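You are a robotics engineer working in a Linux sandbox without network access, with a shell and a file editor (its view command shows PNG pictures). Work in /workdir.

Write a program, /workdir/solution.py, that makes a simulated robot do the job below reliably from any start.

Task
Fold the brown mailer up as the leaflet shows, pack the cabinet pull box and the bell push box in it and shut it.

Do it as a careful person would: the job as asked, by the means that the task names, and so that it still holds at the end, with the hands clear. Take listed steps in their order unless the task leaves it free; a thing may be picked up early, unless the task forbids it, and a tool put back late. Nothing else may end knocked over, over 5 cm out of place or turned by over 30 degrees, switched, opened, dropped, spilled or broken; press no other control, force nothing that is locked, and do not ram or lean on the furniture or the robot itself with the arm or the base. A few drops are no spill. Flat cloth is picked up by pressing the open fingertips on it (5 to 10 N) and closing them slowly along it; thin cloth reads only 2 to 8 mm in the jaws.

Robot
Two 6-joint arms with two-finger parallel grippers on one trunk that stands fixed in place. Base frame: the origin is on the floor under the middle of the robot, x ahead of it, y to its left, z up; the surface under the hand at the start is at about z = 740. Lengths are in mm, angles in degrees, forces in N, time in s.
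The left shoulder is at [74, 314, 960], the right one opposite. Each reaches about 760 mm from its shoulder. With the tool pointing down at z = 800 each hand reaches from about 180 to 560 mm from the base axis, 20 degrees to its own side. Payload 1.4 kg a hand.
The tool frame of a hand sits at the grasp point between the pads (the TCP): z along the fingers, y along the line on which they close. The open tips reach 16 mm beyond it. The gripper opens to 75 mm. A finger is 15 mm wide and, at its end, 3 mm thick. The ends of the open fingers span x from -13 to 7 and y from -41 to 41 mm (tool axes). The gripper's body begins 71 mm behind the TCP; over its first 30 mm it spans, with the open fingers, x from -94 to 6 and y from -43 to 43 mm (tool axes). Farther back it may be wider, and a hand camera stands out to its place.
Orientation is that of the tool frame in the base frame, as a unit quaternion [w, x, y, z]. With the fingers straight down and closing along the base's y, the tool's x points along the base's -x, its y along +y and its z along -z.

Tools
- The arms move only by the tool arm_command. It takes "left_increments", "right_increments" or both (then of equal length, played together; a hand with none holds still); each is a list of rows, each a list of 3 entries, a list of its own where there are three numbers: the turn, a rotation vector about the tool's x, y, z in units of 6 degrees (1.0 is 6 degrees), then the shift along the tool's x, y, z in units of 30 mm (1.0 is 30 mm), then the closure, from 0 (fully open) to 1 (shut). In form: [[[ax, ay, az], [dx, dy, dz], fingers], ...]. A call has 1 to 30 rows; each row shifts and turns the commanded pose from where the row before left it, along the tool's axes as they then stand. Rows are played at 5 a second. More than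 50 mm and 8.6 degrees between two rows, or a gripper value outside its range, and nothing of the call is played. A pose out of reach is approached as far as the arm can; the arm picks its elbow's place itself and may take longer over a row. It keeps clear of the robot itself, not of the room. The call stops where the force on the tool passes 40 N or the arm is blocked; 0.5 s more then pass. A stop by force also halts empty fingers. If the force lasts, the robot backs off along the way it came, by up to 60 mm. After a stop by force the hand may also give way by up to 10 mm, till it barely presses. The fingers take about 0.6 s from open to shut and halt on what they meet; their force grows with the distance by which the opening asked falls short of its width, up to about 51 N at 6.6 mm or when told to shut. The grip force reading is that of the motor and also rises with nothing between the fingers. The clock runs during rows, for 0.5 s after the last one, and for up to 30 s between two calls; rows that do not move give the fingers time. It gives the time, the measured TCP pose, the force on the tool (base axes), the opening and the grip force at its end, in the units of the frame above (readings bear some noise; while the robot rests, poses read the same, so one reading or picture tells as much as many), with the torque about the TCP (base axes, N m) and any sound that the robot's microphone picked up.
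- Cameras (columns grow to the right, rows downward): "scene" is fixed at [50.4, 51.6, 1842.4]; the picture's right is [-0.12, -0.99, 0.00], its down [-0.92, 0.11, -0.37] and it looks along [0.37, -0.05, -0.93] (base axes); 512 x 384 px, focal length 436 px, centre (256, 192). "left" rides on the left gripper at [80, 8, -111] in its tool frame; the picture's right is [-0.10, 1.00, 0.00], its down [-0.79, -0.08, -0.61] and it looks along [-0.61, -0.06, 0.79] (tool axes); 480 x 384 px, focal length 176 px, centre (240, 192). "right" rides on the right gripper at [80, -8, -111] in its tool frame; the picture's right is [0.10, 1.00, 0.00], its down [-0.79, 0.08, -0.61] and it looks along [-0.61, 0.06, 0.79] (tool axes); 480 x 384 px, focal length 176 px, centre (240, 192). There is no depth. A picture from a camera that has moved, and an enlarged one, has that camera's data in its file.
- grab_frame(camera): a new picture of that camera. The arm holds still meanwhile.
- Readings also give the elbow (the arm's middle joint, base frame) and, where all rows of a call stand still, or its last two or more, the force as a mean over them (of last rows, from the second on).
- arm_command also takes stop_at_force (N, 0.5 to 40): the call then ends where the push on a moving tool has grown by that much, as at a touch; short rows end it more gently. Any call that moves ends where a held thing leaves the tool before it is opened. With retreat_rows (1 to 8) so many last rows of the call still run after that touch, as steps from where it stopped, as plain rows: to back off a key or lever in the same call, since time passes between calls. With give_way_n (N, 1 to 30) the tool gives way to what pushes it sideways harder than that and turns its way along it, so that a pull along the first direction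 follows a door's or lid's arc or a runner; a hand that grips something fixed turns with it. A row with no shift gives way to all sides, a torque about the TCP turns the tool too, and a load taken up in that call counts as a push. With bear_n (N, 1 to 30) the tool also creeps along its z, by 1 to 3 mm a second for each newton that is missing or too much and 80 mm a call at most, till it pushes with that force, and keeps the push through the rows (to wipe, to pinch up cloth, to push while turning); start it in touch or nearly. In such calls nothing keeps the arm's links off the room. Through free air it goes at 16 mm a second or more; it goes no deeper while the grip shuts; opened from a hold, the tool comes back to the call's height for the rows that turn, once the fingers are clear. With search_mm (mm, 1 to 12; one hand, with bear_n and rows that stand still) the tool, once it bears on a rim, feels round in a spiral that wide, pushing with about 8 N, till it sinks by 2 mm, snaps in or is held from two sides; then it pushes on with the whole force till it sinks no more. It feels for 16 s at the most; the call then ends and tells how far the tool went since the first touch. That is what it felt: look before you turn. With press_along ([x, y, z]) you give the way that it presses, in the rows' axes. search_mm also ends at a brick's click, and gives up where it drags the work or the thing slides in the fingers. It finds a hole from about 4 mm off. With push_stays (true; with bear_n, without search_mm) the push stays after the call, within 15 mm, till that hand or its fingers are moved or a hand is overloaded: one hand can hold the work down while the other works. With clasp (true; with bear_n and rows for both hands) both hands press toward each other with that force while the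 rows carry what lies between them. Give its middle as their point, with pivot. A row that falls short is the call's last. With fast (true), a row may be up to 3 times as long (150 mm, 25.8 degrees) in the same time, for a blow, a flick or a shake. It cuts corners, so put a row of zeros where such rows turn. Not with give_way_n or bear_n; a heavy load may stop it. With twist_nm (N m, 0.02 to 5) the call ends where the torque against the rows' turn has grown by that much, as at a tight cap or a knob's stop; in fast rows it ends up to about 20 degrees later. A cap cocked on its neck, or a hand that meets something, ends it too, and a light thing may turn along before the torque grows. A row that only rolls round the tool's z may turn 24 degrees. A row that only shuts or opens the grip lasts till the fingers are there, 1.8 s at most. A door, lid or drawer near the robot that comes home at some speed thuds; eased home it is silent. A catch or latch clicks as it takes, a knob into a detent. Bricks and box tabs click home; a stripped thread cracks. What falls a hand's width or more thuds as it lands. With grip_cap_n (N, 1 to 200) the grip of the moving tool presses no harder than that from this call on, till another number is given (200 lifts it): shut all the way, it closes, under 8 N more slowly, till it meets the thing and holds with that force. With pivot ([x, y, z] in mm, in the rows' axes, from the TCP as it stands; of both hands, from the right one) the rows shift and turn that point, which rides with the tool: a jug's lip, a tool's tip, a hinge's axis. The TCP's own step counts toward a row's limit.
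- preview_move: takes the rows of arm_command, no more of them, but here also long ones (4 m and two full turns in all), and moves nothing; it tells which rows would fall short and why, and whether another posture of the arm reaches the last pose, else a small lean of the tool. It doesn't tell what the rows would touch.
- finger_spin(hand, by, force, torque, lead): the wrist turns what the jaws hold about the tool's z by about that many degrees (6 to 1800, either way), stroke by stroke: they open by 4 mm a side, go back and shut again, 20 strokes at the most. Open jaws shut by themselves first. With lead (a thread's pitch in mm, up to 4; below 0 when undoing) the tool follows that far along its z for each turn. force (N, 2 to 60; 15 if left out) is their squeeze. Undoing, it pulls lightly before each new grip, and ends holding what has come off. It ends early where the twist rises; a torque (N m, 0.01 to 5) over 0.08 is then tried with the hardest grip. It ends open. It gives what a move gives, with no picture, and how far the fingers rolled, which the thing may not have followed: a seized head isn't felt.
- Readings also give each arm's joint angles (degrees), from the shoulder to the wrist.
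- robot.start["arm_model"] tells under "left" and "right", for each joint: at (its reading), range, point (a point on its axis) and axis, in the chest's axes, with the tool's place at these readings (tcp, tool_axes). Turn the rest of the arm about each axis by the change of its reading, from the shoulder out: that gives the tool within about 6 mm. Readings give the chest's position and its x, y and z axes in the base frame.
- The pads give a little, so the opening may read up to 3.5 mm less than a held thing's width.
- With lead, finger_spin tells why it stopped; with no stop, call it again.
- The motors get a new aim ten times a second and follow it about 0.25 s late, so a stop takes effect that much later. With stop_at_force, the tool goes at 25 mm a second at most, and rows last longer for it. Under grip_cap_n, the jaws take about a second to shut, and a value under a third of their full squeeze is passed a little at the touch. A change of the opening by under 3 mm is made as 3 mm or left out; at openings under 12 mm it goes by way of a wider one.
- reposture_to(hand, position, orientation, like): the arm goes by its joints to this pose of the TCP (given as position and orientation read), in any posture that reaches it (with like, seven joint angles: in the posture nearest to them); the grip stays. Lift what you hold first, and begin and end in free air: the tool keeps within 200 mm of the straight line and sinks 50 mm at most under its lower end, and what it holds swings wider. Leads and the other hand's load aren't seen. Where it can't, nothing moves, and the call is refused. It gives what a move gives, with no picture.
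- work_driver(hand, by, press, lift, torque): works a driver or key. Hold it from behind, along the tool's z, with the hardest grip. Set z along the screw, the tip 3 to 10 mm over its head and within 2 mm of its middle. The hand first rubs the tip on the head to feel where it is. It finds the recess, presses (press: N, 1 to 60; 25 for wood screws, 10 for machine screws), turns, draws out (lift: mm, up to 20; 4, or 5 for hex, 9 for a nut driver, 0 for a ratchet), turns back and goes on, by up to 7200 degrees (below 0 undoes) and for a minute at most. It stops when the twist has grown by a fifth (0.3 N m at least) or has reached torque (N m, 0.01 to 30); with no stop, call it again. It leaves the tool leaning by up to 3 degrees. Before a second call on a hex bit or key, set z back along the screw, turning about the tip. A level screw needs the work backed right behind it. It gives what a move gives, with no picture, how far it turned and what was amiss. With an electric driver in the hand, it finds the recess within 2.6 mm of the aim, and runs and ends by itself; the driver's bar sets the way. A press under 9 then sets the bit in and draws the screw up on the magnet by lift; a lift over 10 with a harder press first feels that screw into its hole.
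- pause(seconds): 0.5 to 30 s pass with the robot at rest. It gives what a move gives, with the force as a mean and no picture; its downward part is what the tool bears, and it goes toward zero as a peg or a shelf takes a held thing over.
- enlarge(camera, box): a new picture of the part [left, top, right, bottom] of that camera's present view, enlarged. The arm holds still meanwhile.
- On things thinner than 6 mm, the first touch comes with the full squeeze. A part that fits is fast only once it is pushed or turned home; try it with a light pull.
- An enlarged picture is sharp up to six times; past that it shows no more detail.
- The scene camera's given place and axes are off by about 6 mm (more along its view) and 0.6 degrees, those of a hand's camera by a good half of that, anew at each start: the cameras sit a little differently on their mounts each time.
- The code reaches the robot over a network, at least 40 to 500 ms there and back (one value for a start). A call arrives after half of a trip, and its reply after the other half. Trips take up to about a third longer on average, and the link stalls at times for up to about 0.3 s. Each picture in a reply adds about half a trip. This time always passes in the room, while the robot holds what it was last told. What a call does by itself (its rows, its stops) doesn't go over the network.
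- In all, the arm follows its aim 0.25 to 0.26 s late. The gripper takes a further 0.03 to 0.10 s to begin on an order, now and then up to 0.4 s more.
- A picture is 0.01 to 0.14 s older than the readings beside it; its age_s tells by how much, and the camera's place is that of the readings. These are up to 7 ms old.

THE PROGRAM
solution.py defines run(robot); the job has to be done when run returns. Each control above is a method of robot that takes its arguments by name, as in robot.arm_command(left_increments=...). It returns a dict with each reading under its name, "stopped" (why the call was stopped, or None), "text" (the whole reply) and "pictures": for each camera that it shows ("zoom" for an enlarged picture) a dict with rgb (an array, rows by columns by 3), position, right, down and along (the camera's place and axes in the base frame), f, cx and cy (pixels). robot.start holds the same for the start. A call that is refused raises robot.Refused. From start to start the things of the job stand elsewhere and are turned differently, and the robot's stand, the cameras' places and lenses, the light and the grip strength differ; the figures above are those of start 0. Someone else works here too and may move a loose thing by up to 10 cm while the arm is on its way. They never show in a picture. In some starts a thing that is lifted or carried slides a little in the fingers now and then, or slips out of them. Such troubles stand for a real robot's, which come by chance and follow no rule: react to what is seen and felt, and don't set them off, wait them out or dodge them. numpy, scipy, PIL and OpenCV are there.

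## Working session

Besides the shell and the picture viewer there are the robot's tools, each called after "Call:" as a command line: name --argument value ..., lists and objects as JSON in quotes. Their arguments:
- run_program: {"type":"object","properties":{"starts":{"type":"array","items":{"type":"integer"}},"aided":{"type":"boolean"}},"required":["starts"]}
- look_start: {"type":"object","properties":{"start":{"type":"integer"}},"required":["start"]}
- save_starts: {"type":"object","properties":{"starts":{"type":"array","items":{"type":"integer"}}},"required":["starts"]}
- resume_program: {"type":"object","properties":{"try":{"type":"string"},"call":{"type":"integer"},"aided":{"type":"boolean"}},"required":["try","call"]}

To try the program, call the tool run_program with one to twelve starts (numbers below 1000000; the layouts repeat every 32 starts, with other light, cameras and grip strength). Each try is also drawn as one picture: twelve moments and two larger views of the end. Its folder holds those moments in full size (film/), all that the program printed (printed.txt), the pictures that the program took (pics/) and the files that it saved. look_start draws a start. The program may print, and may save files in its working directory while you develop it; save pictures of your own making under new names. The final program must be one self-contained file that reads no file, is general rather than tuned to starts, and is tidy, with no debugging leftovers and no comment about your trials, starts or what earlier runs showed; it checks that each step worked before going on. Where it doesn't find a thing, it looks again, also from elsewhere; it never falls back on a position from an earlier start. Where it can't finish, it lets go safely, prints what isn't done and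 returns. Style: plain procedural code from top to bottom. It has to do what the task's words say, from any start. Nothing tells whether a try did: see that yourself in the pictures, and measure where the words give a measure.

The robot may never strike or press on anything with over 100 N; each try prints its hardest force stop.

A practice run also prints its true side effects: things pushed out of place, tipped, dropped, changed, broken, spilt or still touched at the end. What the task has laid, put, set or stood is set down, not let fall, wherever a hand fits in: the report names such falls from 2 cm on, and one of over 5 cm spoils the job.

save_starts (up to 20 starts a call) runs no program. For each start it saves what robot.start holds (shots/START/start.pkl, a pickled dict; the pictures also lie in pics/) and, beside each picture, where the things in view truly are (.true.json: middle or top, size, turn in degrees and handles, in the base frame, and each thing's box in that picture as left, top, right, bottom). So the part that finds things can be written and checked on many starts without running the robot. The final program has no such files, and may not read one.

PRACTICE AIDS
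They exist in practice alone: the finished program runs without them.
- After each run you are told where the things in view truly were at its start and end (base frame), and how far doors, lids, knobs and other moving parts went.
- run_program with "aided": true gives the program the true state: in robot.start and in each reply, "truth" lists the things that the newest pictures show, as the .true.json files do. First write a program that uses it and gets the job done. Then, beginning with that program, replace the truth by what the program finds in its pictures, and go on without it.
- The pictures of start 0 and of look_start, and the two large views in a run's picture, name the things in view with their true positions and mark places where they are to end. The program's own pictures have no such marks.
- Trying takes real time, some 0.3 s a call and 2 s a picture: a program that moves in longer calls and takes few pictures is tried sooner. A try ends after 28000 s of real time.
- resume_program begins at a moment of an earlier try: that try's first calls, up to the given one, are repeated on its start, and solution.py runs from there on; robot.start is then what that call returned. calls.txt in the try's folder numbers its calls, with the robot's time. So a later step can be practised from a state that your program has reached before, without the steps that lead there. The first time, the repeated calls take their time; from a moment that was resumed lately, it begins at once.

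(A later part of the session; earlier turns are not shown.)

```bash
cd /workdir && cat dev/base.py dev/model.py dev/arm.py
```

```text
import numpy as np
import cv2
from scipy.optimize import least_squares
from scipy.spatial.distance import cdist
from scipy.spatial.transform import Rotation

HANDS = ('left', 'right')
SIDE = {'left': -1, 'right': 1}          # sign of X in the mailer frame
OTHER = {'left': 'right', 'right': 'left'}
UP = np.array([0.0, 0.0, 1.0])
TABLE = 740.0


# ---------------------------------------------------------------- geometry
def unit(v):
    v = np.asarray(v, float)
    return v / np.linalg.norm(v)


def pose(R, p):
    T = np.eye(4)
    T[:3, :3], T[:3, 3] = R, p
    return T


def inv(T):
    return pose(T[:3, :3].T, -T[:3, :3].T @ T[:3, 3])


def rot(axis, degrees):
    x, y, z = unit(axis)
    K = np.array([[0, -z, y], [z, 0, -x], [-y, x, 0]])
    a = np.radians(degrees)
    return np.eye(3) + np.sin(a) * K + (1 - np.cos(a)) * K @ K


def rotvec(R):
    return np.degrees(Rotation.from_matrix(R).as_rotvec())


def twist(d):
    """Pose from a shift (mm) and a rotation vector (degrees)."""
    return pose(Rotation.from_rotvec(np.radians(d[3:])).as_matrix(), d[:3])


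def apply(T, points):
    return np.asarray(points, float) @ T[:3, :3].T + T[:3, 3]


def shifted(T, v):
    return pose(T[:3, :3], T[:3, 3] + v)


def axes(z, x=None, y=None):
    """Orientation with the given z, and x or y as near as can be to the one given."""
    z = unit(z)
    if x is not None:
        y = np.cross(z, x)
    x = unit(np.cross(y, z))
    return np.column_stack([x, np.cross(z, x), z])


def between(A, B, s):
    turn = Rotation.from_rotvec(np.radians(rotvec(A[:3, :3].T @ B[:3, :3])) * s).as_matrix()
    return pose(A[:3, :3] @ turn, A[:3, 3] + s * (B[:3, 3] - A[:3, 3]))


def apart(A, B):
    return np.linalg.norm(B[:3, 3] - A[:3, 3]), np.linalg.norm(rotvec(A[:3, :3].T @ B[:3, :3]))


def table_pose(x, y, yaw, z=TABLE + 1.5):
    return pose(rot(UP, yaw), [x, y, z])


def yaw_of(T):
    return np.degrees(np.arctan2(T[1, 0], T[0, 0]))


def nudged(T, x, y, yaw):
    return pose(rot(UP, yaw) @ T[:3, :3], T[:3, 3] + [x, y, 0])


def grid(*ranges):
    return np.stack(np.meshgrid(*ranges, indexing='ij'), -1).reshape(-1, len(ranges)).astype(float)

# ---------------------------------------------------------------- the mailer's shape
# Mailer frame: origin in the middle of the floor (mid thickness), X along its length,
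# Y toward the lid, Z up.  Outlines are given for the flat blank.
CARD = 3.0
HALF_X, HALF_Y, WALL = 98.2, 61.5, 66.8


def mirrored(points, sx=1, sy=1):
    return [(sx * x, sy * y) for x, y in points]


def make_panels():
    """name -> (parent, point on the hinge, hinge axis, outline); positive angles fold up."""
    ear = [(94.9, 64.2), (148, 64.6), (151.6, 68), (151.6, 110), (126.7, 123.8), (94.9, 125.8)]
    wing = [(87.1, 130.2), (100, 133.5), (113, 141), (129, 158), (144.2, 181.3), (144.2, 220.2), (87.1, 240.5)]
    corner = [(59.1 + 23 * np.cos(a), 284.8 + 23 * np.sin(a)) for a in np.radians([0, 22, 45, 68, 90])]
    notch = [(10.5 * np.cos(a), -127.7 + 10.5 * np.sin(a)) for a in np.radians([180, 135, 90, 45, 0])]
    flap = [(82.1, 247.6)] + corner
    panels = {
        'floor': (None, (0, 0), (1, 0), [(-HALF_X, -HALF_Y), (HALF_X, -HALF_Y), (HALF_X, HALF_Y), (-HALF_X, HALF_Y)]),
        'front': ('floor', (0, -HALF_Y), (-1, 0), [(-94.9, -127.7)] + notch + [(94.9, -127.7), (94.9, -HALF_Y), (-94.9, -HALF_Y)]),
        'back': ('floor', (0, HALF_Y), (1, 0), [(-94.9, HALF_Y), (94.9, HALF_Y), (94.9, 128.3), (-94.9, 128.3)]),
        'lid': ('back', (0, 128.3), (1, 0), [(-87.1, 128.3), (87.1, 128.3), (87.1, 247.6), (-87.1, 247.6)]),
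        'flap': ('lid', (0, 247.6), (1, 0), flap + mirrored(flap, -1)[::-1]),
    }
    for side, s in (('left', -1), ('right', 1)):
        for name, parent, x, outline in (
                ('front ear', 'front', 94.9, mirrored(ear, 1, -1)[::-1]),
                ('back ear', 'back', 94.9, ear),
                ('wing', 'lid', 87.1, wing),
                ('outer', 'floor', HALF_X, [(HALF_X, -62.3), (165.2, -62.3), (165.2, 62.3), (HALF_X, 62.3)]),
                ('top', side + ' outer', 165.2, [(165.2, -59), (172, -58.7), (172, 58.7), (165.2, 59)]),
                ('inner', side + ' top', 172, [(172, -58.7), (235.8, -55.5), (235.8, 55.5), (172, 58.7)])):
            panels[side + ' ' + name] = (parent, (s * x, 0), (0, -s), mirrored(outline, s)[::s])
    return {k: (p, np.array([*at, 0.0]), np.array([*ax, 0.0]), np.array(o, float)) for k, (p, at, ax, o) in panels.items()}


PANELS = make_panels()
HINGES = [k for k in PANELS if k != 'floor']


def panel_frames(angles):
    """Pose of each panel in the mailer frame; it maps flat coordinates to folded ones."""
    frames = {'floor': np.eye(4)}
    for name in HINGES:
        parent, at, axis, _ = PANELS[name]
        R = rot(axis, angles.get(name, 0.0))
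        frames[name] = frames[parent] @ pose(R, at - R @ at)
    return frames


def make_cover():
    """Panel number at each square millimetre of the flat blank, -1 beside it."""
    cover = np.full((640, 640), -1, np.int32)
    for k, panel in enumerate(PANELS.values()):
        cv2.fillPoly(cover, [np.round((panel[3] + 320) * 8).astype(np.int32)], k, shift=3)
    return cover


def make_rim(spacing=5.0):
    """Points along the edges of all panels: panel number, flat place, outward normal."""
    rim = []
    for k, (_, _, _, outline) in enumerate(PANELS.values()):
        for a, b in zip(outline, np.roll(outline, -1, 0)):
            n = int(np.linalg.norm(b - a) / spacing)
            x, y = unit(b - a)
            rim += [[k, *(a + s * (b - a)), 0, y, -x, 0] for s in (np.arange(n) + 0.5) / max(n, 1)]
    rim = np.array(rim)
    return rim[:, 0].astype(int), rim[:, 1:4], rim[:, 4:7]


def carried_by(hinge, panel):
    return panel is not None and (panel == hinge or carried_by(hinge, PANELS[panel][0]))


COVER = make_cover()
RIM_PANEL, RIM_AT, RIM_OUT = make_rim()
CARRIES = np.array([[carried_by(hinge, panel) for hinge in HINGES] for panel in PANELS])


def panel_poses(M, angles):
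    return M @ np.array(list(panel_frames(angles).values()))


def placed(poses, panel, points):
    """Flat points, each on its own panel, where the panels' poses put them."""
    return np.einsum('nij,nj->ni', poses[panel, :3, :3], points) + poses[panel, :3, 3]


def surface(angles, spacing=22):
    """Points spread over the card, in the mailer frame."""
    y, x = np.nonzero(COVER[::spacing, ::spacing] >= 0)
    flat = np.c_[x, y, 0 * x] * spacing - [320, 320, 0]
    return placed(panel_poses(np.eye(4), angles), COVER[y * spacing, x * spacing], flat)


def first_hit(poses, eye, points):
    """The panel that each ray from the eye through a point meets first (-1 for none), and how far along it."""
    R, origin = poses[:, :3, :3], poses[:, :3, 3]
    start = np.einsum('kji,kj->ki', R, eye - origin)[:, None]
    ray = (points - eye) @ R
    far = -start[..., 2] / (ray[..., 2] + 1e-9)
    x, y = (np.clip(start[..., i] + far * ray[..., i] + 320.5, 0, 639).astype(int) for i in (0, 1))
    far[(COVER[y, x] != np.arange(len(poses))[:, None]) | (far < 0)] = np.inf
    nearest = far.min(0)
    return np.where(np.isfinite(nearest), far.argmin(0), -1), nearest


# ---------------------------------------------------------------- arms
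JOINTS = [0, 1, 3, 4, 5, 6]                       # the third listed joint is a dummy
LAG = np.array([0.3, 1.0, 0.8, 0.65, 0.7, 0.6])   # degrees by which friction keeps a joint behind
STIFF = np.radians([80, 80, 80, 10, 10, 10]) * 1000   # N mm per degree
BACKLASH = np.array([0, 0, 0, 0.24, 0.17, 0.15])
MOST_LEAD = 112                                   # mm that a command may lie beyond the fingertip
TIP = np.array([1.5, 0.0, 15.0])                  # end of the shut fingers, tool frame
robot = None
last = {}                                         # newest readings
sounds = []
arms = {}


class Hitch(Exception):
    """A step went amiss; it is tried again after a new look."""


class Unfinished(Exception):
    """A step can't be done."""


def forward(hand, q):
    """Tool pose, joint axes and joint points for the joint angles q."""
    arm = arms[hand]
    T, ax, pt = np.eye(4), [], []
    for a, p, turn in zip(arm['axis'], arm['point'], q - arm['at']):
        ax.append(T[:3, :3] @ a)
        pt.append(T[:3, :3] @ p + T[:3, 3])
        R = rot(a, turn)
        T = T @ pose(R, p - R @ p)
    return T @ arm['tool'], np.array(ax), np.array(pt)


def inverse(hand, T, q, limits=True):
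    """Joint angles near q for the tool pose T, and by how much (mm) they miss it."""
    q = np.array(q, float)
    low, high = arms[hand]['range'].T
    for _ in range(40):
        P, ax, pt = forward(hand, q)
        e = np.r_[T[:3, 3] - P[:3, 3], 2.6 * rotvec(T[:3, :3] @ P[:3, :3].T)]
        if np.linalg.norm(e) < 0.02:
            break
        J = np.vstack([np.cross(ax, P[:3, 3] - pt).T, 149 * ax.T])
        step = np.degrees(np.linalg.solve(J.T @ J + 20 * np.eye(6), J.T @ e))
        q += step * min(1, 25 / np.abs(step).max())
        if limits:
            q = np.clip(q, low, high)
    return q, np.linalg.norm(e)


def read_pose(hand):
    w, x, y, z = last[hand + '_orientation']
    return pose(Rotation.from_quat([x, y, z, w]).as_matrix(), last[hand + '_position'])


def read_joints(hand):
    return inverse(hand, read_pose(hand), np.array(last[hand + '_joint angles'])[JOINTS], False)[0]


def joint_error(hand, q, offset=None):
    """True minus read joint angles: the zero offsets, and the play taken up by the hand's weight."""
    T, ax, pt = forward(hand, q)
    weight = np.cross(T[:3, :3] @ [-35, 0, -90] + T[:3, 3] - pt, [0, 0, -0.007])
    play = BACKLASH * np.tanh((weight * ax).sum(1) / 0.1)
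    return (arms[hand]['offset'] if offset is None else offset) + play


def tool_pose(hand):
    """Where the tool truly is."""
    q = read_joints(hand)
    return forward(hand, q + joint_error(hand, q))[0]


def given_pose(pic):
    R = np.column_stack([pic['right'], pic['down'], pic['along']])
    return pose(Rotation.from_matrix(R).as_matrix(), pic['position'])


def picture(camera, box=None):
    if box is None:
        return robot.grab_frame(camera=camera)['pictures'][camera]
    return robot.enlarge(camera=camera, box=box)['pictures']['zoom']


def connect(the_robot):
    global robot
    robot = the_robot
    last.update(robot.start)
    chest = np.array(last['chest position'])
    for hand in HANDS:
        m = robot.start['arm_model'][hand]
        arms[hand] = {k: np.array(m[k], float)[JOINTS] for k in ('axis', 'point', 'at', 'range')}
        arm = arms[hand]
        arm['axis'] /= np.linalg.norm(arm['axis'], axis=1, keepdims=True)
        arm['point'] += chest
        arm['tool'] = pose(Rotation.from_matrix(np.array(m['tool_axes']).T).as_matrix(), m['tcp'] + chest)
        arm.update(offset=np.zeros(6), mount=np.zeros(6), grip=0.0, trim=np.zeros(6), way=np.zeros(6),
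                   lean=np.zeros(6), push=np.zeros(3), tip=TIP, load=np.zeros((0, 4)))
        arm.update(sent=read_pose(hand), q=read_joints(hand), camera=inv(read_pose(hand)) @ given_pose(last['pictures'][hand]))


def aim(hand):
    """The true pose that the hand was last sent to."""
    q = arms[hand]['q']
    return forward(hand, q + joint_error(hand, q))[0]


def row_to(hand, q):
    """Command that takes the hand to the read joint angles q, leading each joint by its friction."""
    arm = arms[hand]
    T, ax, pt = forward(hand, q)
    levers = np.cross(ax, apply(T, arm['tip']) - pt)
    lean = levers @ arm['push'] / STIFF
    lean /= max(1, np.linalg.norm(np.radians(lean) @ levers) / MOST_LEAD)
    arm['way'] = np.clip(arm['way'] + (q + lean - arm['q'] - arm['lean']) / 0.25, -1, 1)
    arm.update(q=q, lean=lean)
    return forward(hand, q + lean + LAG * arm['way'] + arm['trim'])[0], float(np.clip(arm['grip'], 0, 1))


def send(commands, again=True, **options):
    """Plays (pose, closure) commands as rows; raises Hitch where a hand meets something or loses its load."""
    rows = {hand: [] for hand in commands}
    for step in zip(*commands.values()):
        gaps = np.array([apart(arms[hand]['sent'], T) for hand, (T, _) in zip(commands, step)]).max(0)
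        n = 1 + int(max(gaps[0] / 48, gaps[1] / 8.3))
        for hand, (T, grip) in zip(commands, step):
            for left in range(n, 0, -1):
                D = inv(arms[hand]['sent']) @ between(arms[hand]['sent'], T, 1 / left)
                arms[hand]['sent'] = arms[hand]['sent'] @ D
                rows[hand].append([(rotvec(D[:3, :3]) / 6).tolist(), (D[:3, 3] / 30).tolist(), grip])
            arms[hand]['sent'] = T
    for i in range(0, len(next(iter(rows.values()))), 30):
        reply = robot.arm_command(**{h + '_increments': r[i:i + 30] for h, r in rows.items()}, **options)
        last.update(reply)
        sounds.append(reply.get('heard') or '')
        remarks(reply)
        if reply['stopped']:
            if again and 'left the tool' in reply['stopped'] and not any(len(arms[h]['load']) for h in HANDS):
                for hand in HANDS:
                    stay(hand)
                    arms[hand]['push'] = 0.7 * arms[hand]['push']
                return send({h: [row_to(h, arms[h]['q'])] * 3 for h in HANDS}, False, **options)
            for hand in HANDS:
                relax(hand)
            raise Hitch(reply['stopped'])
        if 'out of reach' in reply['text']:
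            for hand in rows:
                relax(hand)
            return


def stay(hand):
    """Makes the place where the hand is its commanded one."""
    arms[hand]['sent'] = read_pose(hand)
    try:
        last.update(robot.reposture_to(hand=hand, position=last[hand + '_position'], orientation=last[hand + '_orientation']))
    except robot.Refused as why:
        print('The', hand, 'hand keeps its command:', why)


def relax(hand):
    arms[hand].update(q=read_joints(hand), trim=np.zeros(6), way=np.zeros(6), lean=np.zeros(6), push=np.zeros(3))
    stay(hand)


def move(paths, step=30.0, turn=6.0, grip=None, rest=0, push=None, gap=None, **options):
    """Takes hands along true poses (hand -> pose or list of poses), in rows of at most step mm."""
    paths = {h: [p] if isinstance(p, np.ndarray) else list(p) for h, p in paths.items()}
    rows = {h: [] for h in paths}
    now = {h: aim(h) for h in paths}
    if grip is not None:
        for h in paths:
            arms[h]['grip'] = grip
    for goals in zip(*paths.values()):
        gaps = np.array([apart(now[h], T) for h, T in zip(paths, goals)]).max(0)
        more = {h: (push or {}).get(h, arms[h]['push']) - arms[h]['push'] for h in paths}
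        n = max(1, int(np.ceil(max(gaps[0] / step, gaps[1] / turn, max(map(np.linalg.norm, more.values())) / 3))))
        for h, T in zip(paths, goals):
            for k in range(1, n + 1):
                if gap is not None:
                    arms[h]['grip'] += (1 - gap / 75 - arms[h]['grip']) / (n + 1 - k)
                arms[h]['push'] = arms[h]['push'] + more[h] / n
                error = joint_error(h, arms[h]['q'])
                q, miss = inverse(h, between(now[h], T, k / n), arms[h]['q'] + error)
                dbg(miss > 2 and k == n, '!! out of reach', h, T[:3, 3].round(), round(miss), q.round())
                rows[h].append(row_to(h, q - joint_error(h, q - error)))
            now[h] = T
    for h in paths:
        rows[h] += [row_to(h, arms[h]['q']) for _ in range(rest)]
    send(rows, **options)


def settle(*hands, within=1.0, tries=4, most=1.5):
    """Trims the command till the hands have truly got to where they were sent."""
    for _ in range(tries):
        rows = {}
        for hand in hands:
            arm = arms[hand]
            if apart(aim(hand), tool_pose(hand))[0] > within:
                miss = arm['q'] - read_joints(hand)
                off = np.abs(miss) > 0.12
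                back = off & (np.sign(miss) * arm['way'] < 0.9)
                arm['way'] = np.where(off, np.sign(miss), arm['way'])
                arm['trim'] = np.clip(arm['trim'] + np.where(off & ~back, miss, 0), -most, most)
                rows[hand] = [row_to(hand, arm['q']) for _ in range(2)]
        if not rows:
            break
        send(rows)


def posture(hand, T):
    """Joint angles for the tool pose T from the arm's nominal measures, and the degrees left to the nearest limit."""
    s = SIDE[hand]
    wrist = T[:3, :3] @ [-44.3, 0, -166] + T[:3, 3] - [60, -300 * s, 960]
    yaw = np.degrees(np.arctan2(wrist[1], wrist[0]))
    R = rot(UP, -yaw) @ T[:3, :3]
    pitch = np.degrees(np.arctan2(R[0, 2], R[2, 2]))
    pitch += 360 * (pitch < -60)
    out = np.hypot(*wrist[:2]) - 20 - 74 * np.sin(np.radians(pitch))
    up = wrist[2] - 74 * np.cos(np.radians(pitch))
    span = np.hypot(out, up)
    bend = np.arccos(np.clip((span ** 2 - 264 ** 2 - 252.3 ** 2) / (2 * 264 * 252.3), -1, 1))
    shoulder = np.degrees(np.arctan2(out, up) - np.arctan2(252.3 * np.sin(bend), 264 + 252.3 * np.cos(bend)))
    elbow = np.degrees(bend) + 13.76
    q = np.array([s * yaw, shoulder, elbow, pitch - shoulder - elbow,
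                  90 - s * np.degrees(np.arcsin(R[1, 2])), s * np.degrees(np.arctan2(R[1, 0], R[1, 1]))])
    low, high = arms[hand]['range'].T
    return q, min((q - low).min(), (high - q).min(), (512 - span) / 2)
```

```bash
cd /workdir && cat dev/clear.py dev/sight.py
```

```text
# ---------------------------------------------------------------- keeping clear
folds = dict.fromkeys(HINGES, 0.0)                # degrees, as last seen or as a step should have left them
loose, fast = set(), set()                        # hinges that have been worked, and those that the tabs hold square
things = {}                                       # name -> (pose, half size)
world = {'M': table_pose(420, 60, -90)}           # the mailer's pose, and the places chosen for it
PLATE = (pose(np.eye(3), [32, 0, 886]), np.array([133, 425, 7]))


def hold_fast(hinges):
    for name in hinges:
        fast.add(name)
        loose.discard(name)
        folds[name] = 90.0


def finger_points():
    points = []
    for z in (15, 5, -12, -30, -48, -66):
        wide = np.interp(-z, [-15, 35, 52], [-4, -50, -94])
        thick = np.interp(-z, [-15, 12, 55], [2.5, 6.5, 22])
        points += [(x, y, z) for x in np.linspace(wide, 7, 2 + int((7 - wide) / 25)) for y in (0, thick)]
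    return np.array(points)


FINGER = finger_points()
BODY = np.array([(x, y, -81, 12) for x in np.linspace(-82, -6, 5) for y in np.linspace(-31, 31, 4)]
                + [(-44, 0, z, 30) for z in (-112, -135)] + [(-44, 0, -166, 34)]
                + [(x, 0, -118, 14) for x in (-5, 15, 35, 55)] + [(86, y, -118, 21) for y in (-8, 8)], float)


def arm_balls(hand, q, gap):
    """Balls (x, y, z, radius) that stand for the arm at the true joint angles q."""
    T, _, pt = forward(hand, q)
    fingers = np.vstack([(FINGER + [0, gap / 2, 0]) * [1, s, 1] for s in (1, -1)])
    balls = np.vstack([np.c_[fingers, np.zeros(len(fingers))], BODY, arms[hand]['load']])
    balls = [np.c_[apply(T, balls[:, :3]), balls[:, 3]]]
    wrist = apply(T, [-44.3, 0, -166])
    for a, b, radius in ((pt[1], pt[2], 40), (pt[2], pt[3], 38), (pt[3], wrist, 33), (wrist, wrist + 68 * unit(pt[4] - wrist), 35)):
        line = np.linspace(a, b, 2 + int(np.linalg.norm(b - a) / 30))
        balls.append(np.c_[line, np.full(len(line), radius)])
    return np.vstack(balls)


def gap_to_block(balls, T, half):
    return np.linalg.norm(np.maximum(np.abs(apply(inv(T), balls[:, :3])) - half, 0), axis=1) - balls[:, 3]


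def blocks():
    """All that stands on the table, as blocks."""
    found = list(things.values())
    for name, F in panel_frames(folds).items():
        low, high = PANELS[name][3].min(0), PANELS[name][3].max(0)
        found.append((world['M'] @ F @ twist([*(low + high) / 2, 0, 0, 0, 0]), np.r_[(high - low) / 2, CARD / 2]))
    return found


def clearance(hand, joints):
    """Least distance of the arm from the things, the table, the robot's plate and the other arm, for each posture."""
    gap, other = 75 * (1 - arms[hand]['grip']), OTHER[hand]
    balls = np.array([arm_balls(hand, q + arms[hand]['offset'], gap) for q in joints])
    flat = balls.reshape(-1, 4)
    others = arm_balls(other, arms[other]['q'] + arms[other]['offset'], 75 * (1 - arms[other]['grip']))
    on_base = np.hypot(flat[:, 0] - 70, np.abs(flat[:, 1]) - 300) < 110
    gaps = [gap_to_block(flat, *block) for block in blocks()]
    gaps += [flat[:, 2] - flat[:, 3] - TABLE, gap_to_block(flat, *PLATE) + 999 * on_base,
             (cdist(flat[:, :3], others[:, :3]) - others[:, 3]).min(1) - flat[:, 3]]
    return np.min(gaps, 0).reshape(len(joints), -1).min(1)


def rest_pose(hand):
    return pose(axes([0, 0, -1], x=[-1, 0, 0]), [270, -SIDE[hand] * 380, 950])


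def joints_for(hand, T):
    q = inverse(hand, T, posture(hand, T)[0])[0]
    return q - joint_error(hand, q)


def joint_steps(hand, stops):
    """Joint angles along straight legs between the stops, a row's length apart."""
    steps = []
    for a, b in zip(stops, stops[1:]):
        poses = [forward(hand, a + s * (b - a))[0] for s in np.linspace(0, 1, 7)]
        gaps = np.array([apart(A, B) for A, B in zip(poses, poses[1:])]).max(0) * 6
        n = int(np.ceil(max(gaps[0] / 32, gaps[1] / 5.5, 1e-3)))
        steps += [a + k / n * (b - a) for k in range(1, n + 1)]
    return steps


def route(hand, end):
    """The shortest of a few ways to the joint angles that keeps clear, else the one that keeps clearest."""
    start = arms[hand]['q']
    if np.abs(end - start).max() < 1:
        return [end]

    def detours(q):
        T = forward(hand, q)[0]
        inward = unit([60 - T[0, 3], -300 * SIDE[hand] - T[1, 3], 0])
        outward = np.array([0, -SIDE[hand], 0])
        shifts = (70 * UP, -70 * T[:3, 2], 110 * inward + 40 * UP, 110 * outward + 30 * UP)
        return [[]] + [[inverse(hand, shifted(T, v), q)[0]] for v in shifts if posture(hand, shifted(T, v))[1] > 3]
    ways = [[start] + a + home + b + [end] for a in detours(start) for b in detours(end)
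            for home in ([], [joints_for(hand, rest_pose(hand))])]
    ways.sort(key=lambda way: np.linalg.norm(np.diff(way, axis=0), axis=1).sum() + 10 * len(way))
    first, final = clearance(hand, [start, end])
    best = (-np.inf, None)
    for way in ways:
        steps = joint_steps(hand, way)
        k = np.arange(len(steps))
        need = np.minimum(25, np.minimum(first + 4 * k, final + 4 * k[::-1]) - 3)
        spare = (clearance(hand, steps) - need).min()
        best = max(best, (spare, steps), key=lambda b: b[0])
        if spare > 0:
            break
    dbg(best[0] < -2, '!! route', hand, round(best[0]), round(first), round(final))
    return best[1]


def swing(goals, grip=None, rest=0, **options):
    """Takes hands to true poses in free air, by their joints."""
    for hand in goals if grip is not None else ():
        arms[hand]['grip'] = grip
    ways = {hand: route(hand, joints_for(hand, T)) for hand, T in goals.items()}
    n = max(map(len, ways.values())) + rest
    send({hand: [row_to(hand, q) for q in way + way[-1:] * (n - len(way))] for hand, way in ways.items()}, **options)


def reach_for(hand, T, grip, rest=2):
    """Takes an empty hand to a pose, after the other has made way if it is idle."""
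    other = OTHER[hand]
    if arms[other]['grip'] == 0 and apart(aim(other), rest_pose(other))[0] > 30:
        swing({other: rest_pose(other)})
    arms[hand]['tip'] = TIP
    swing({hand: T}, grip=grip, rest=rest, grip_cap_n=200)


# ---------------------------------------------------------------- poses about the mailer
FLIP_X, FLIP_Y = np.diag([-1.0, 1, 1, 1]), np.diag([1.0, -1, 1, 1])


def slant(heading, dip, roll=90):
    """Tool pointing toward heading (degrees from X) and down by dip; roll turns the camera up from below."""
    z = rot(UP, heading) @ rot([0, 1, 0], dip) @ [1, 0, 0]
    below = rot(UP, heading) @ rot([0, 1, 0], dip) @ [0, 0, -1]
    return axes(z, x=rot(z, roll) @ below)


def at(hand, R, point, tip=TIP, frame=None):
    """Pose with the tip at a point of the mailer frame; given for the right hand, mirrored for the left."""
    T = pose(R, np.asarray(point, float) - R @ tip)
    return (world['M'] if frame is None else frame) @ (T if hand == 'right' else FLIP_X @ T @ FLIP_Y)


def own(hand, v):
    """A vector of the right hand's version of the mailer frame, in the base frame."""
    return world['M'][:3, :3] @ (np.asarray(v, float) * [SIDE[hand], 1, 1])


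# ---------------------------------------------------------------- pictures
table_colour = {}


def camera_pose(view, offset=None, mount=None):
    """True pose of the camera that took a view, by the arm's calibration."""
    hand = view['camera']
    if hand not in HANDS:
        return view['given']
    q = view['joints'] + joint_error(hand, view['joints'], offset)
    return forward(hand, q)[0] @ view['mount'] @ twist(arms[hand]['mount'] if mount is None else mount)


def to_pixels(view, points):
    q = apply(inv(view['pose']), points)
    return q[..., :2] / np.maximum(q[..., 2:], 1e-3) * view['f'] + view['centre']


def sample(image, uv):
    uv = np.clip(uv, -9, 999).astype(np.float32)
    return cv2.remap(image, uv.reshape(len(uv), -1, 2), None, cv2.INTER_LINEAR).reshape(uv.shape[:-1] + image.shape[2:])


def tints(rgb, grey):
    """Red against blue, green against both and brightness, all measured against the table's grey."""
    r, g, b = np.moveaxis((rgb + 4) / (grey + 4), -1, 0)
    return (r - b) / (r + g + b), (g - (r + b) / 2) / (r + g + b), (r + g + b) / 3


def make_view(camera, pic):
    """A picture with its camera's pose and, for each colour, a map: 1 that colour, -1 another, 0 hidden."""
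    view = dict(camera=camera, given=given_pose(pic), f=pic['f'], centre=np.array([pic['cx'], pic['cy']]) - 0.5)
    if camera in HANDS:
        view.update(joints=read_joints(camera), mount=inv(read_pose(camera)) @ view['given'])
    view['pose'] = camera_pose(view)
    rgb = cv2.GaussianBlur(pic['rgb'].astype(np.float32), (0, 0), 0.8)
    rows, columns = rgb.shape[:2]
    eye, coarse = view['pose'][:3, 3], grid(range(2, rows, 4), range(2, columns, 4))
    rays = np.c_[(coarse[:, ::-1] - view['centre']) / view['f'], np.ones(len(coarse))] @ view['pose'][:3, :3].T
    rays /= np.linalg.norm(rays, axis=1, keepdims=True)
    balls = np.vstack([arm_balls(h, read_joints(h) + arms[h]['offset'], last[h + '_finger_gap']) for h in HANDS]) - [*eye, 0]
    far, radius = np.linalg.norm(balls[:, :3], axis=1), np.maximum(balls[:, 3] + 4, 11)
    hidden = (rays @ balls[:, :3].T > np.sqrt(np.maximum(far ** 2 - radius ** 2, 0)))[:, far > radius + 35].any(1)
    ground = eye + rays * (eye[2] - TABLE) / np.maximum(-rays[:, 2:], 1e-3)
    table = rgb[2::4, 2::4].reshape(-1, 3)[~hidden & (np.abs(ground[:, :2] - [500, 0]) < [270, 620]).all(1)]
    grey = table_colour.get(camera, np.full(3, 120, np.float32))
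    for spread in (0.08, 0.05):
        warm, green, light = tints(table, grey)
        plain = (np.abs(warm) < spread) & (np.abs(green) < spread) & (light > 0.35)
        if plain.sum() > 200:
            grey = table_colour[camera] = np.median(table[plain], 0)
    warm, green, light = tints(rgb, grey)
    ramp = lambda value, low, high: np.clip((value - low) / (high - low), 0, 1)
    clear = cv2.resize(np.float32(~hidden).reshape(-1, len(range(2, columns, 4))), (columns, rows))
    red, teal = ramp(-green, 0.04, 0.1) * ramp(warm, 0.08, 0.16), ramp(-warm, 0.06, 0.14)
    card = ramp(warm, 0.05, 0.13) * (1 - red)
    plain = (1 - np.maximum(card, np.maximum(red, teal))) * ramp(light, 0.3, 0.45)
    paper = ramp(light, 1.12, 1.3)
    filled = lambda share: cv2.morphologyEx(share, cv2.MORPH_CLOSE, np.ones((9, 9)))
    view.update(card=(card - plain) * clear, paper=plain * (2 * paper - 1) * clear,
                red=(filled(red) - (1 - filled(red)) * (card + plain * (1 - paper))) * clear,
                teal=(filled(teal) - (1 - filled(teal)) * (card + plain * (1 - paper))) * clear,
                layers=np.dstack([card, warm * light, np.log(light + 0.08), clear]))
    return view


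def take(camera, around=None):
    """A new view; a hand camera's is enlarged to what lies around the given points."""
    if around is None:
        return make_view(camera, picture(camera))
    eye = dict(pose=tool_pose(camera) @ arms[camera]['camera'], f=robot.start['pictures'][camera]['f'], centre=[240, 192])
    uv = np.clip(to_pixels(eye, around), 0, [480, 384])
    half = np.array([5, 4]) * int(np.clip((np.ptp(uv, axis=0) / [10, 8]).max() + 5, 16, 48))
    middle = np.clip((uv.min(0) + uv.max(0)) // 2, half, [480, 384] - half)
    return make_view(camera, picture(camera, [int(v) for v in (*middle - half, *middle + half)]))


# ---------------------------------------------------------------- finding things
def best_pose(views, colour, points, T, reach, turn, step, signs=1, doubt=1.0):
    """The pose near T at which most of a thing's points show its colour, and that share (-1 to 1)."""
    spin = np.degrees(step / np.hypot(*points[:, :2].T).max()) * 1.4
    while True:
        span = lambda limit, by: np.arange(-int(limit / by), int(limit / by) + 1) * by
        shifts, turns = grid(span(reach, step), span(reach, step), [0]), span(turn, spin)
        score = np.zeros((len(turns), len(shifts)))
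        for view in views:
            blur = 0.5 * step * view['f'] / np.linalg.norm(view['pose'][:3, 3] - T[:3, 3])
            image = cv2.GaussianBlur(np.maximum(view[colour], -doubt), (0, 0), max(blur, 1))
            for k, yaw in enumerate(turns):
                spots = np.float32(apply(nudged(T, 0, 0, yaw), points) + shifts[:, None])
                score[k] += (sample(image, to_pixels(view, spots)) * signs).mean(1)
        k, j = np.unravel_index(score.argmax(), score.shape)
        T = nudged(T, *shifts[j, :2], turns[k])
        if step < 1.5:
            return T, score.max() / len(views)
        reach, turn, step, spin = 1.5 * step, 1.5 * spin, step / 2.5, spin / 2.5


def best_outline(views, M, reach, turn, step):
    """The pose near M at which the mailer's outline covers the most card and the least table."""
    outlines = [apply(F, np.pad(PANELS[name][3], ((0, 0), (0, 1)))) for name, F in panel_frames(folds).items()]
    corners, ends = np.vstack(outlines), np.cumsum([len(outline) for outline in outlines])[:-1]
    cards = [cv2.resize(view['card'], None, fx=1 / 6, fy=1 / 6, interpolation=cv2.INTER_AREA) for view in views]

    def score(T):
        total = 0
        for view, card in zip(views, cards):
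            mask = np.zeros(card.shape, np.uint8)
            for polygon in np.split(np.int32(np.clip(to_pixels(view, apply(T, corners)) / 6 - 0.42, -500, 500) * 16), ends):
                cv2.fillPoly(mask, [polygon], 1, shift=4)
            total += card[mask > 0].sum() / view['f'] ** 2
        return total
    span = lambda limit, by: np.arange(-int(limit / by), int(limit / by) + 1) * by
    best = [M]
    while step > 2:
        steps = grid(span(reach, step), span(reach, step), span(turn, step / 2))
        best = sorted((nudged(T, *d) for T in best for d in steps), key=score)[-4:]
        reach, turn, step = step / 2, step / 4, step / 2
    return best[-1]


def visible_edges(view, poses):
    """The edge points of the mailer that a view should show, with their pixels and outward normals there."""
    eye = view['pose'][:3, 3]
    P = placed(poses, RIM_PANEL, RIM_AT)
    out = placed(poses, RIM_PANEL, RIM_AT + RIM_OUT) - P
    normal = poses[RIM_PANEL, :3, 2]
    inner = first_hit(poses, eye, P - 2.5 * out)[0]
    beyond, far = first_hit(poses, eye, P + 3.5 * out)
    flush = (np.abs((normal * poses[beyond, :3, 2]).sum(1)) > 0.85) & (np.abs(far - 1) < 0.02)
    side = np.sign(((eye - P) * normal).sum(1) * ((P - eye) * out).sum(1))
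    P = P + (side * CARD / 2 * (beyond < 0))[:, None] * normal
    uv = to_pixels(view, P)
    keep = (inner == RIM_PANEL) & ~flush & (np.abs(uv - [240, 192]) < [236, 188]).all(1)
    P, uv, out = P[keep], uv[keep], out[keep]
    along = to_pixels(view, P + np.cross(normal[keep], out)) - uv
    scale = view['f'] / apply(inv(view['pose']), P)[:, 2]
    length = np.linalg.norm(along, axis=1) + 1e-9
    across = along[:, ::-1] * [1, -1] / length[:, None]
    across *= np.sign(((to_pixels(view, P + out) - uv) * across).sum(1))[:, None]
    return dict(P=P, uv=uv, across=across, scale=scale, panel=RIM_PANEL[keep], outer=beyond[keep] < 0,
                weight=np.minimum(length / scale, 1))


def match_edges(view, poses, reach):
    """Adds how far out (mm) the picture's edge lies from each expected one, and how plain it is (0 to 1)."""
    edges = visible_edges(view, poses)
    if not len(edges['P']):
        return dict(edges, off=np.zeros(0), strength=np.zeros(0))
    pace = np.maximum(0.75, reach * edges['scale'] / 20)[:, None]
    count = int(np.ceil((reach * edges['scale'] / pace[:, 0]).max())) + 3
    steps = np.arange(-count, count + 1) * pace
    card, warmth, light, clear = np.moveaxis(sample(view['layers'], edges['uv'][:, None] + steps[..., None] * edges['across'][:, None]), -1, 0)
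    drop = lambda a, by: a[:, 3 - by:a.shape[1] - 3 - by] - a[:, 3 + by:a.shape[1] - 3 + by]
    outer = edges['outer'][:, None]
    strength = np.clip(np.where(outer, 1.3 * drop(card, 3), np.abs(drop(light, 2)) / 0.25), 0, 1) * (clear[:, 3:-3] > 0.9)
    slope = np.where(outer, np.maximum(drop(warmth, 1), 0), np.abs(drop(light, 1))) ** 2 + 1e-9
    off = steps[:, 3:-3] / edges['scale'][:, None]
    best = (strength * np.exp(-(off / reach) ** 2)).argmax(1)
    near = slope * (np.abs(np.arange(off.shape[1]) - best[:, None]) <= 3)
    edges['weight'] = edges['weight'] * (clear[:, count] > 0.9)
    return dict(edges, off=(near * off).sum(1) / near.sum(1), strength=strength[np.arange(len(best)), best])


def agreement(views, M, angles, reach=4.0):
    """For each panel, its expected edges that the views bear out less those that they don't, and all of them."""
    poses, total = panel_poses(M, angles), np.zeros((2, len(PANELS)))
    for view in views:
        e = match_edges(view, poses, reach)
        weight = e['weight'] * np.where(e['outer'], 1, 0.6)
        met = 1.4 * e['strength'] * np.exp(-(e['off'] / reach) ** 2) - 0.4
        total += [np.bincount(e['panel'], w, len(PANELS)) for w in (weight * met, weight)]
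    return total


def fit_edges(views, M, angles, spread, reaches):
    """Pulls the mailer's pose (3), its folds and each view's camera (6) onto the edges, each as loosely as its spread."""
    views, x = [dict(view, told=view['pose']) for view in views], np.zeros(len(spread))
    first = 3 + len(HINGES)
    for reach in (*reaches, None):
        now, bent = nudged(M, *x[:3]), {name: angles.get(name, 0.0) + d for name, d in zip(HINGES, x[3:])}
        for k, view in enumerate(views):
            view['pose'] = view['told'] @ twist(x[first + 6 * k:first + 6 * k + 6])
        if reach is None:
            return now, bent, views, information
        poses, slopes, offs, weights = panel_poses(now, bent), [], [], []
        for k, view in enumerate(views):
            e = match_edges(view, poses, reach)
            q = apply(inv(view['pose']), e['P'])
            n = np.c_[e['across'], -(e['across'] * q[:, :2]).sum(1) / q[:, 2]]
            N = n @ view['pose'][:3, :3].T
            lever = lambda point, axis: np.radians((np.cross(axis, e['P'] - point) * N).sum(1))
            J = np.zeros((len(q), len(x)))
            J[:, :3] = np.c_[N[:, :2], lever(now[:3, 3], UP)]
            for j, (name, F) in enumerate(zip(HINGES, poses[1:])):
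                J[:, 3 + j] = lever(apply(F, PANELS[name][1]), F[:3, :3] @ PANELS[name][2]) * CARRIES[e['panel'], j]
            J[:, first + 6 * k:first + 6 * k + 6] = -np.c_[n, np.radians(np.cross(q, n))]
            slopes.append(J), offs.append(e['off'])
            weights.append(e['weight'] * e['strength'] ** 2 * np.where(e['outer'], 1, 0.3))
        J, off, weight = np.vstack(slopes), np.concatenate(offs), np.concatenate(weights)
        step = np.zeros(len(x))
        for width in (1, 0.5, 0.3, 0.2, 0.2):
            w = weight / (1 + ((off - J @ step) / max(0.8, width * reach)) ** 2) / 2
            information = J.T @ (J * w[:, None]) + np.diag(spread ** -2.0)
            step = np.linalg.solve(information, J.T @ (w * off) - x / spread ** 2)
        x = x + step


FOLD_RANGE = {'front': (-4, 150), 'back': (-4, 150), 'lid': (-12, 100), 'flap': (-4, 120), 'ear': (-60, 176),
              'wing': (-42, 176), 'outer': (-4, 100), 'top': (-4, 120), 'inner': (-4, 120)}
SIDE_SHAPES = [(90, 85, 95), (90, 70, 110)] + [(outer, *curl) for outer in (42, 50, 58) for curl in (
    (2, 2), (25, 5), (50, 5), (55, 25), (35, 55), (48, 62), (25, 68))]


def refine(views, M, angles, reaches):
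    play = [0.4 if name in fast else 8 if name in loose and abs(angles[name]) > 3 else 1.5 for name in HINGES]
    spread = np.r_[20, 20, 10, play, [1, 1, 1, 0.2, 0.2, 0.2] * len(views)]
    return fit_edges(views, M, angles, spread, reaches)[:3]


def fit_mailer(views, M, angles):
    """The pose and folds that suit the views best, with the edges they explain; folds that don't suit are sought anew."""
    M, angles, fitted = refine(views, M, angles, (12, 8, 5, 4))
    for _ in range(3):
        before = dict(angles)
        for side in HANDS:
            if side + ' top' in loose:
                shapes = [{}] + [dict(zip((side + ' outer', side + ' top', side + ' inner'), shape)) for shape in SIDE_SHAPES]
                angles.update(max(shapes, key=lambda shape: agreement(fitted, M, angles | shape, 5)[0].sum() - 3 * bool(shape)))
        met, expected = agreement(fitted, M, angles)
        for k, name in enumerate(HINGES, 1):
            if name in loose and met[k] < 0.6 * expected[k] + 2:
                tried = np.arange(*FOLD_RANGE[name.split()[-1]], 3.0 if name in ('back', 'lid') else 5.0)
                scores = [agreement(fitted, M, {**angles, name: a}, 5)[0].sum() for a in (*tried, angles[name])]
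                if max(scores) > scores[-1] + 4:
                    angles[name] = tried[np.argmax(scores)]
                    met, expected = agreement(fitted, M, angles)
        if angles == before:
            break
        M, angles, fitted = refine(views, M, angles, (8, 5, 4, 3))
    met, expected = agreement(fitted, M, angles).sum(1)
    return met, met / max(expected, 60), M, angles


def around(M, margin=45):
    """Points that frame the mailer with room to spare."""
    points = np.vstack([surface(folds, 40), surface({name: a / 2 for name, a in folds.items() if a < 80} | {
        name: a for name, a in folds.items() if a >= 80}, 40)])
    return (apply(M, points)[:, None] + margin * np.vstack([np.eye(3), -np.eye(3)[:2]])).reshape(-1, 3)


def look_pose(hand, heading=145, height=245):
    x, y = np.clip(apply(world['M'], surface(folds).mean(0))[:2], [380, -80], [520, 200])
    return at(hand, slant(heading, 63, 0), [*-160 * rot(UP, heading)[:2, 0], height], frame=table_pose(x, y, -90))


def look(hands=HANDS):
    """Finds the mailer's pose and folds anew from two views by the cameras of the free hands."""
    for heading, margin in ((145, 45), (160, 200), (125, 120), (145, 400), (130, 120)):
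        views = []
        for turn in (0, 35)[:3 - len(hands)]:
            swing({hand: look_pose(hand, heading + turn) for hand in hands}, grip=0, rest=2)
            views += [take(hand, around(world['M'], margin)) for hand in hands]
        best = fit_mailer(views, world['M'], folds)
        if best[1] < 0.75:
            M = best_outline(views, world['M'], *((280, 180, 40) if margin > 300 else (150, 45, 30)))
            best = max(best, fit_mailer(views, M, folds), key=lambda fit: fit[0])
        compare(best, views)
        if best[1] > 0.5:
            world['M'] = best[2]
            folds.update({name: angle for name, angle in best[3].items() if name not in fast})
            override()
            return views
        if margin > 100:
            world['M'] = M
    raise Unfinished("the mailer can't be made out")


def glance(hand):
    """Makes sure, from where the hand is, that the mailer has not been moved; a doubt that proved false isn't raised again."""
    if 'doubted' in world and apart(world.pop('doubted'), world['M'])[0] < 7:
        return
    views = [take(hand)]
    M, angles, fitted = refine(views, world['M'], folds, (8, 5, 4))
    met, expected = agreement(fitted, M, angles).sum(1)
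    dbg(met < 0.5 * expected or apart(M, world['M'])[0] > 8, 'glance', hand, round(met), round(expected), np.round(apart(M, world['M']), 1))
    if expected > 25 and (met < 0.38 * expected or apart(M, world['M'])[0] > 12):
        world['doubted'] = world['M']
        raise Hitch('the mailer has been moved')


CALIBRATION = ((145, 63, 0, (130, -80, 245)), (90, 40, -90, (0, -90, 220)), (90, 60, 0, (-90, 0, 110)),
               (210, 40, 0, (0, 0, 110)), (180, 20, 45, (130, -90, 220)), (120, 40, 90, (130, -30, 110)),
               (120, 80, 90, (0, 0, 220)))


def calibrate(count, enough):
    """Finds the arms' joint offsets and their cameras' mounts from views of the flat blank; true if enough of them agree."""
    views, frame = [], table_pose(*np.clip(apply(world['M'], [0, 55, 0])[:2], [390, -35], [420, 10]), -90)
    for hand in HANDS:
        for *turn, point in CALIBRATION[:count]:
            reach_for(hand, at(hand, slant(*turn), point, frame=frame), 0)
            views.append(take(hand))
    before = {hand: {part: arms[hand][part] for part in ('offset', 'mount')} for hand in HANDS}, world['M']
    if solve_calibration(views) >= enough:
        gauge()
        return True
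    for hand in HANDS:
        arms[hand].update(before[0][hand])
    world['M'] = before[1]
    return False


def solve_calibration(views):
    """Fits both arms and the blank's place to the views; gives how many of them agree, for the hand with fewer."""
    spread = np.r_[[1e-3] * (3 + len(HINGES)), 30, 30, 30, 6, 6, 6]
    for reaches in ((50, 35, 22, 14, 9, 6, 4, 3), (14, 9, 6, 4, 3), (6, 4, 3)):
        M, sightings = world['M'], []
        for view in views:
            view['pose'] = camera_pose(view)
            _, _, fitted, information = fit_edges([view], M, {}, spread, reaches)
            met, expected = agreement(fitted, M, {}).sum(1)
            if met > max(35, 0.6 * expected):
                doubt = 4 * np.linalg.inv(information[-6:, -6:]) + np.diag([0.7] * 3 + [0.15] * 3) ** 2
                sightings.append((view, inv(fitted[0]['pose']) @ M, np.linalg.inv(np.linalg.cholesky(doubt))))

        def misses(x):
            found = [x / np.r_[([2] * 6 + [3] * 3 + [0.3] * 3) * 2, 40, 40, 10]]
            for view, blank, weight in sightings:
                own_part = x[12 * HANDS.index(view['camera']):]
                D = blank @ inv(nudged(M, *x[24:])) @ camera_pose(view, own_part[:6], own_part[6:12])
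                found.append(weight @ np.r_[D[:3, 3], rotvec(D[:3, :3])])
            return np.concatenate(found)
        x = np.r_[[*(v for hand in HANDS for v in (*arms[hand]['offset'], *arms[hand]['mount']))], 0, 0, 0]
        result = least_squares(misses, x, loss='soft_l1', f_scale=2.0, max_nfev=25)
        for hand, part in zip(HANDS, (result.x[:12], result.x[12:24])):
            arms[hand].update(offset=part[:6], mount=part[6:])
        world['M'] = nudged(M, *result.x[24:])
    worst = np.sqrt((result.fun[27:].reshape(-1, 6) ** 2).mean(1))
    counts = [sum(view['camera'] == hand and bool(miss < 3) for (view, _, _), miss in zip(sightings, worst)) for hand in HANDS]
    dbg(True, 'calibration', counts, worst.round(1), [arms[h]['offset'] for h in HANDS])
    return min(counts)


def survey():
    """Wide views of the table from the scene camera and from both hands."""
    swing({hand: rest_pose(hand) for hand in HANDS}, grip=0, rest=2)
    views = [take(camera) for camera in ('scene', *HANDS)]
    swing({hand: at(hand, slant(85, 68, 0), [270, -40, 250], frame=table_pose(420, 0, -90)) for hand in HANDS}, rest=2)
    return views + [take(hand) for hand in HANDS]


ITEMS = {'cabinet pull box': ('teal', np.array([70, 22.5, 10.5])), 'bell push box': ('red', np.array([45, 25, 10.0]))}


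def fit_item(views, name, T, reach):
    """True if the views show the box within reach of T; its place is then noted."""
    colour, half = ITEMS[name]
    points = grid(np.linspace(-1, 1, 15), np.linspace(-1, 1, 7), [-0.6, 1]) * half
    T = best_pose(views, colour, points, T, reach, 90, min(20, reach / 8), doubt=0.0)[0]
    T, score = best_pose(views, colour, points, T, 12, 10, 3)
    dbg(score < 0.6, 'item', name, T[:3, 3].round(), round(score, 2), len(views))
    if score * len(views) > 0.45:
        things[name] = (T, half)
    return score * len(views) > 0.45


def find_item(name, views=None):
    for views in (views, None, None):
        if fit_item(views or survey() + look(), name, table_pose(480, 0, 0, TABLE + 10), 620):
            return
    raise Unfinished(f"the {name} can't be found")


def find_leaflet(views):
    """Notes the leaflet's stand, found by its pale foot and face against the table before it."""
    face = [(x, -90 + 0.57 * z, z) for x, z in grid(range(-200, 201, 25), (5, 20, 120, 250))]
    foot = [(x, y, 0) for x, y in grid((-200, -180), range(-85, 86, 17))]
    before = [(x, y, 0) for x, y in grid(range(-200, 201, 25), (-105, -120))] + [(-225, y, 0) for y in range(-120, 61, 12)]
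    signs = np.r_[np.ones(len(face + foot)), -2 * np.ones(len(before))]
    T, score = best_pose(views, 'paper', np.array(face + foot + before), table_pose(700, -330, -90, TABLE), 180, 35, 15, signs)
    dbg(True, 'leaflet', T[:2, 3].round(), round(yaw_of(T)), round(score, 2))
    things.update(foot=(T, np.array([210, 97, 3])), face=(T @ twist([0, -20, 133, -29.5, 0, 0]), np.array([210, 4, 153])))


def take_stock():
    """Calibrates the arms on the blank and finds all the things on the table."""
    for count, enough in ((4, 3), (7, 3), (7, 2)):
        views = survey()
        world['M'], score = best_pose(views, 'card', surface({}), table_pose(430, 60, 0), 320, 180, 24)
        find_leaflet(views[:1])
        if score > 0.15 and calibrate(count, enough):
            break
    else:
        raise Unfinished("the flat mailer can't be made out")
    views = survey()[1:]
    find_leaflet(views)
    views += look()
    for name in ITEMS:
        find_item(name, views)
```

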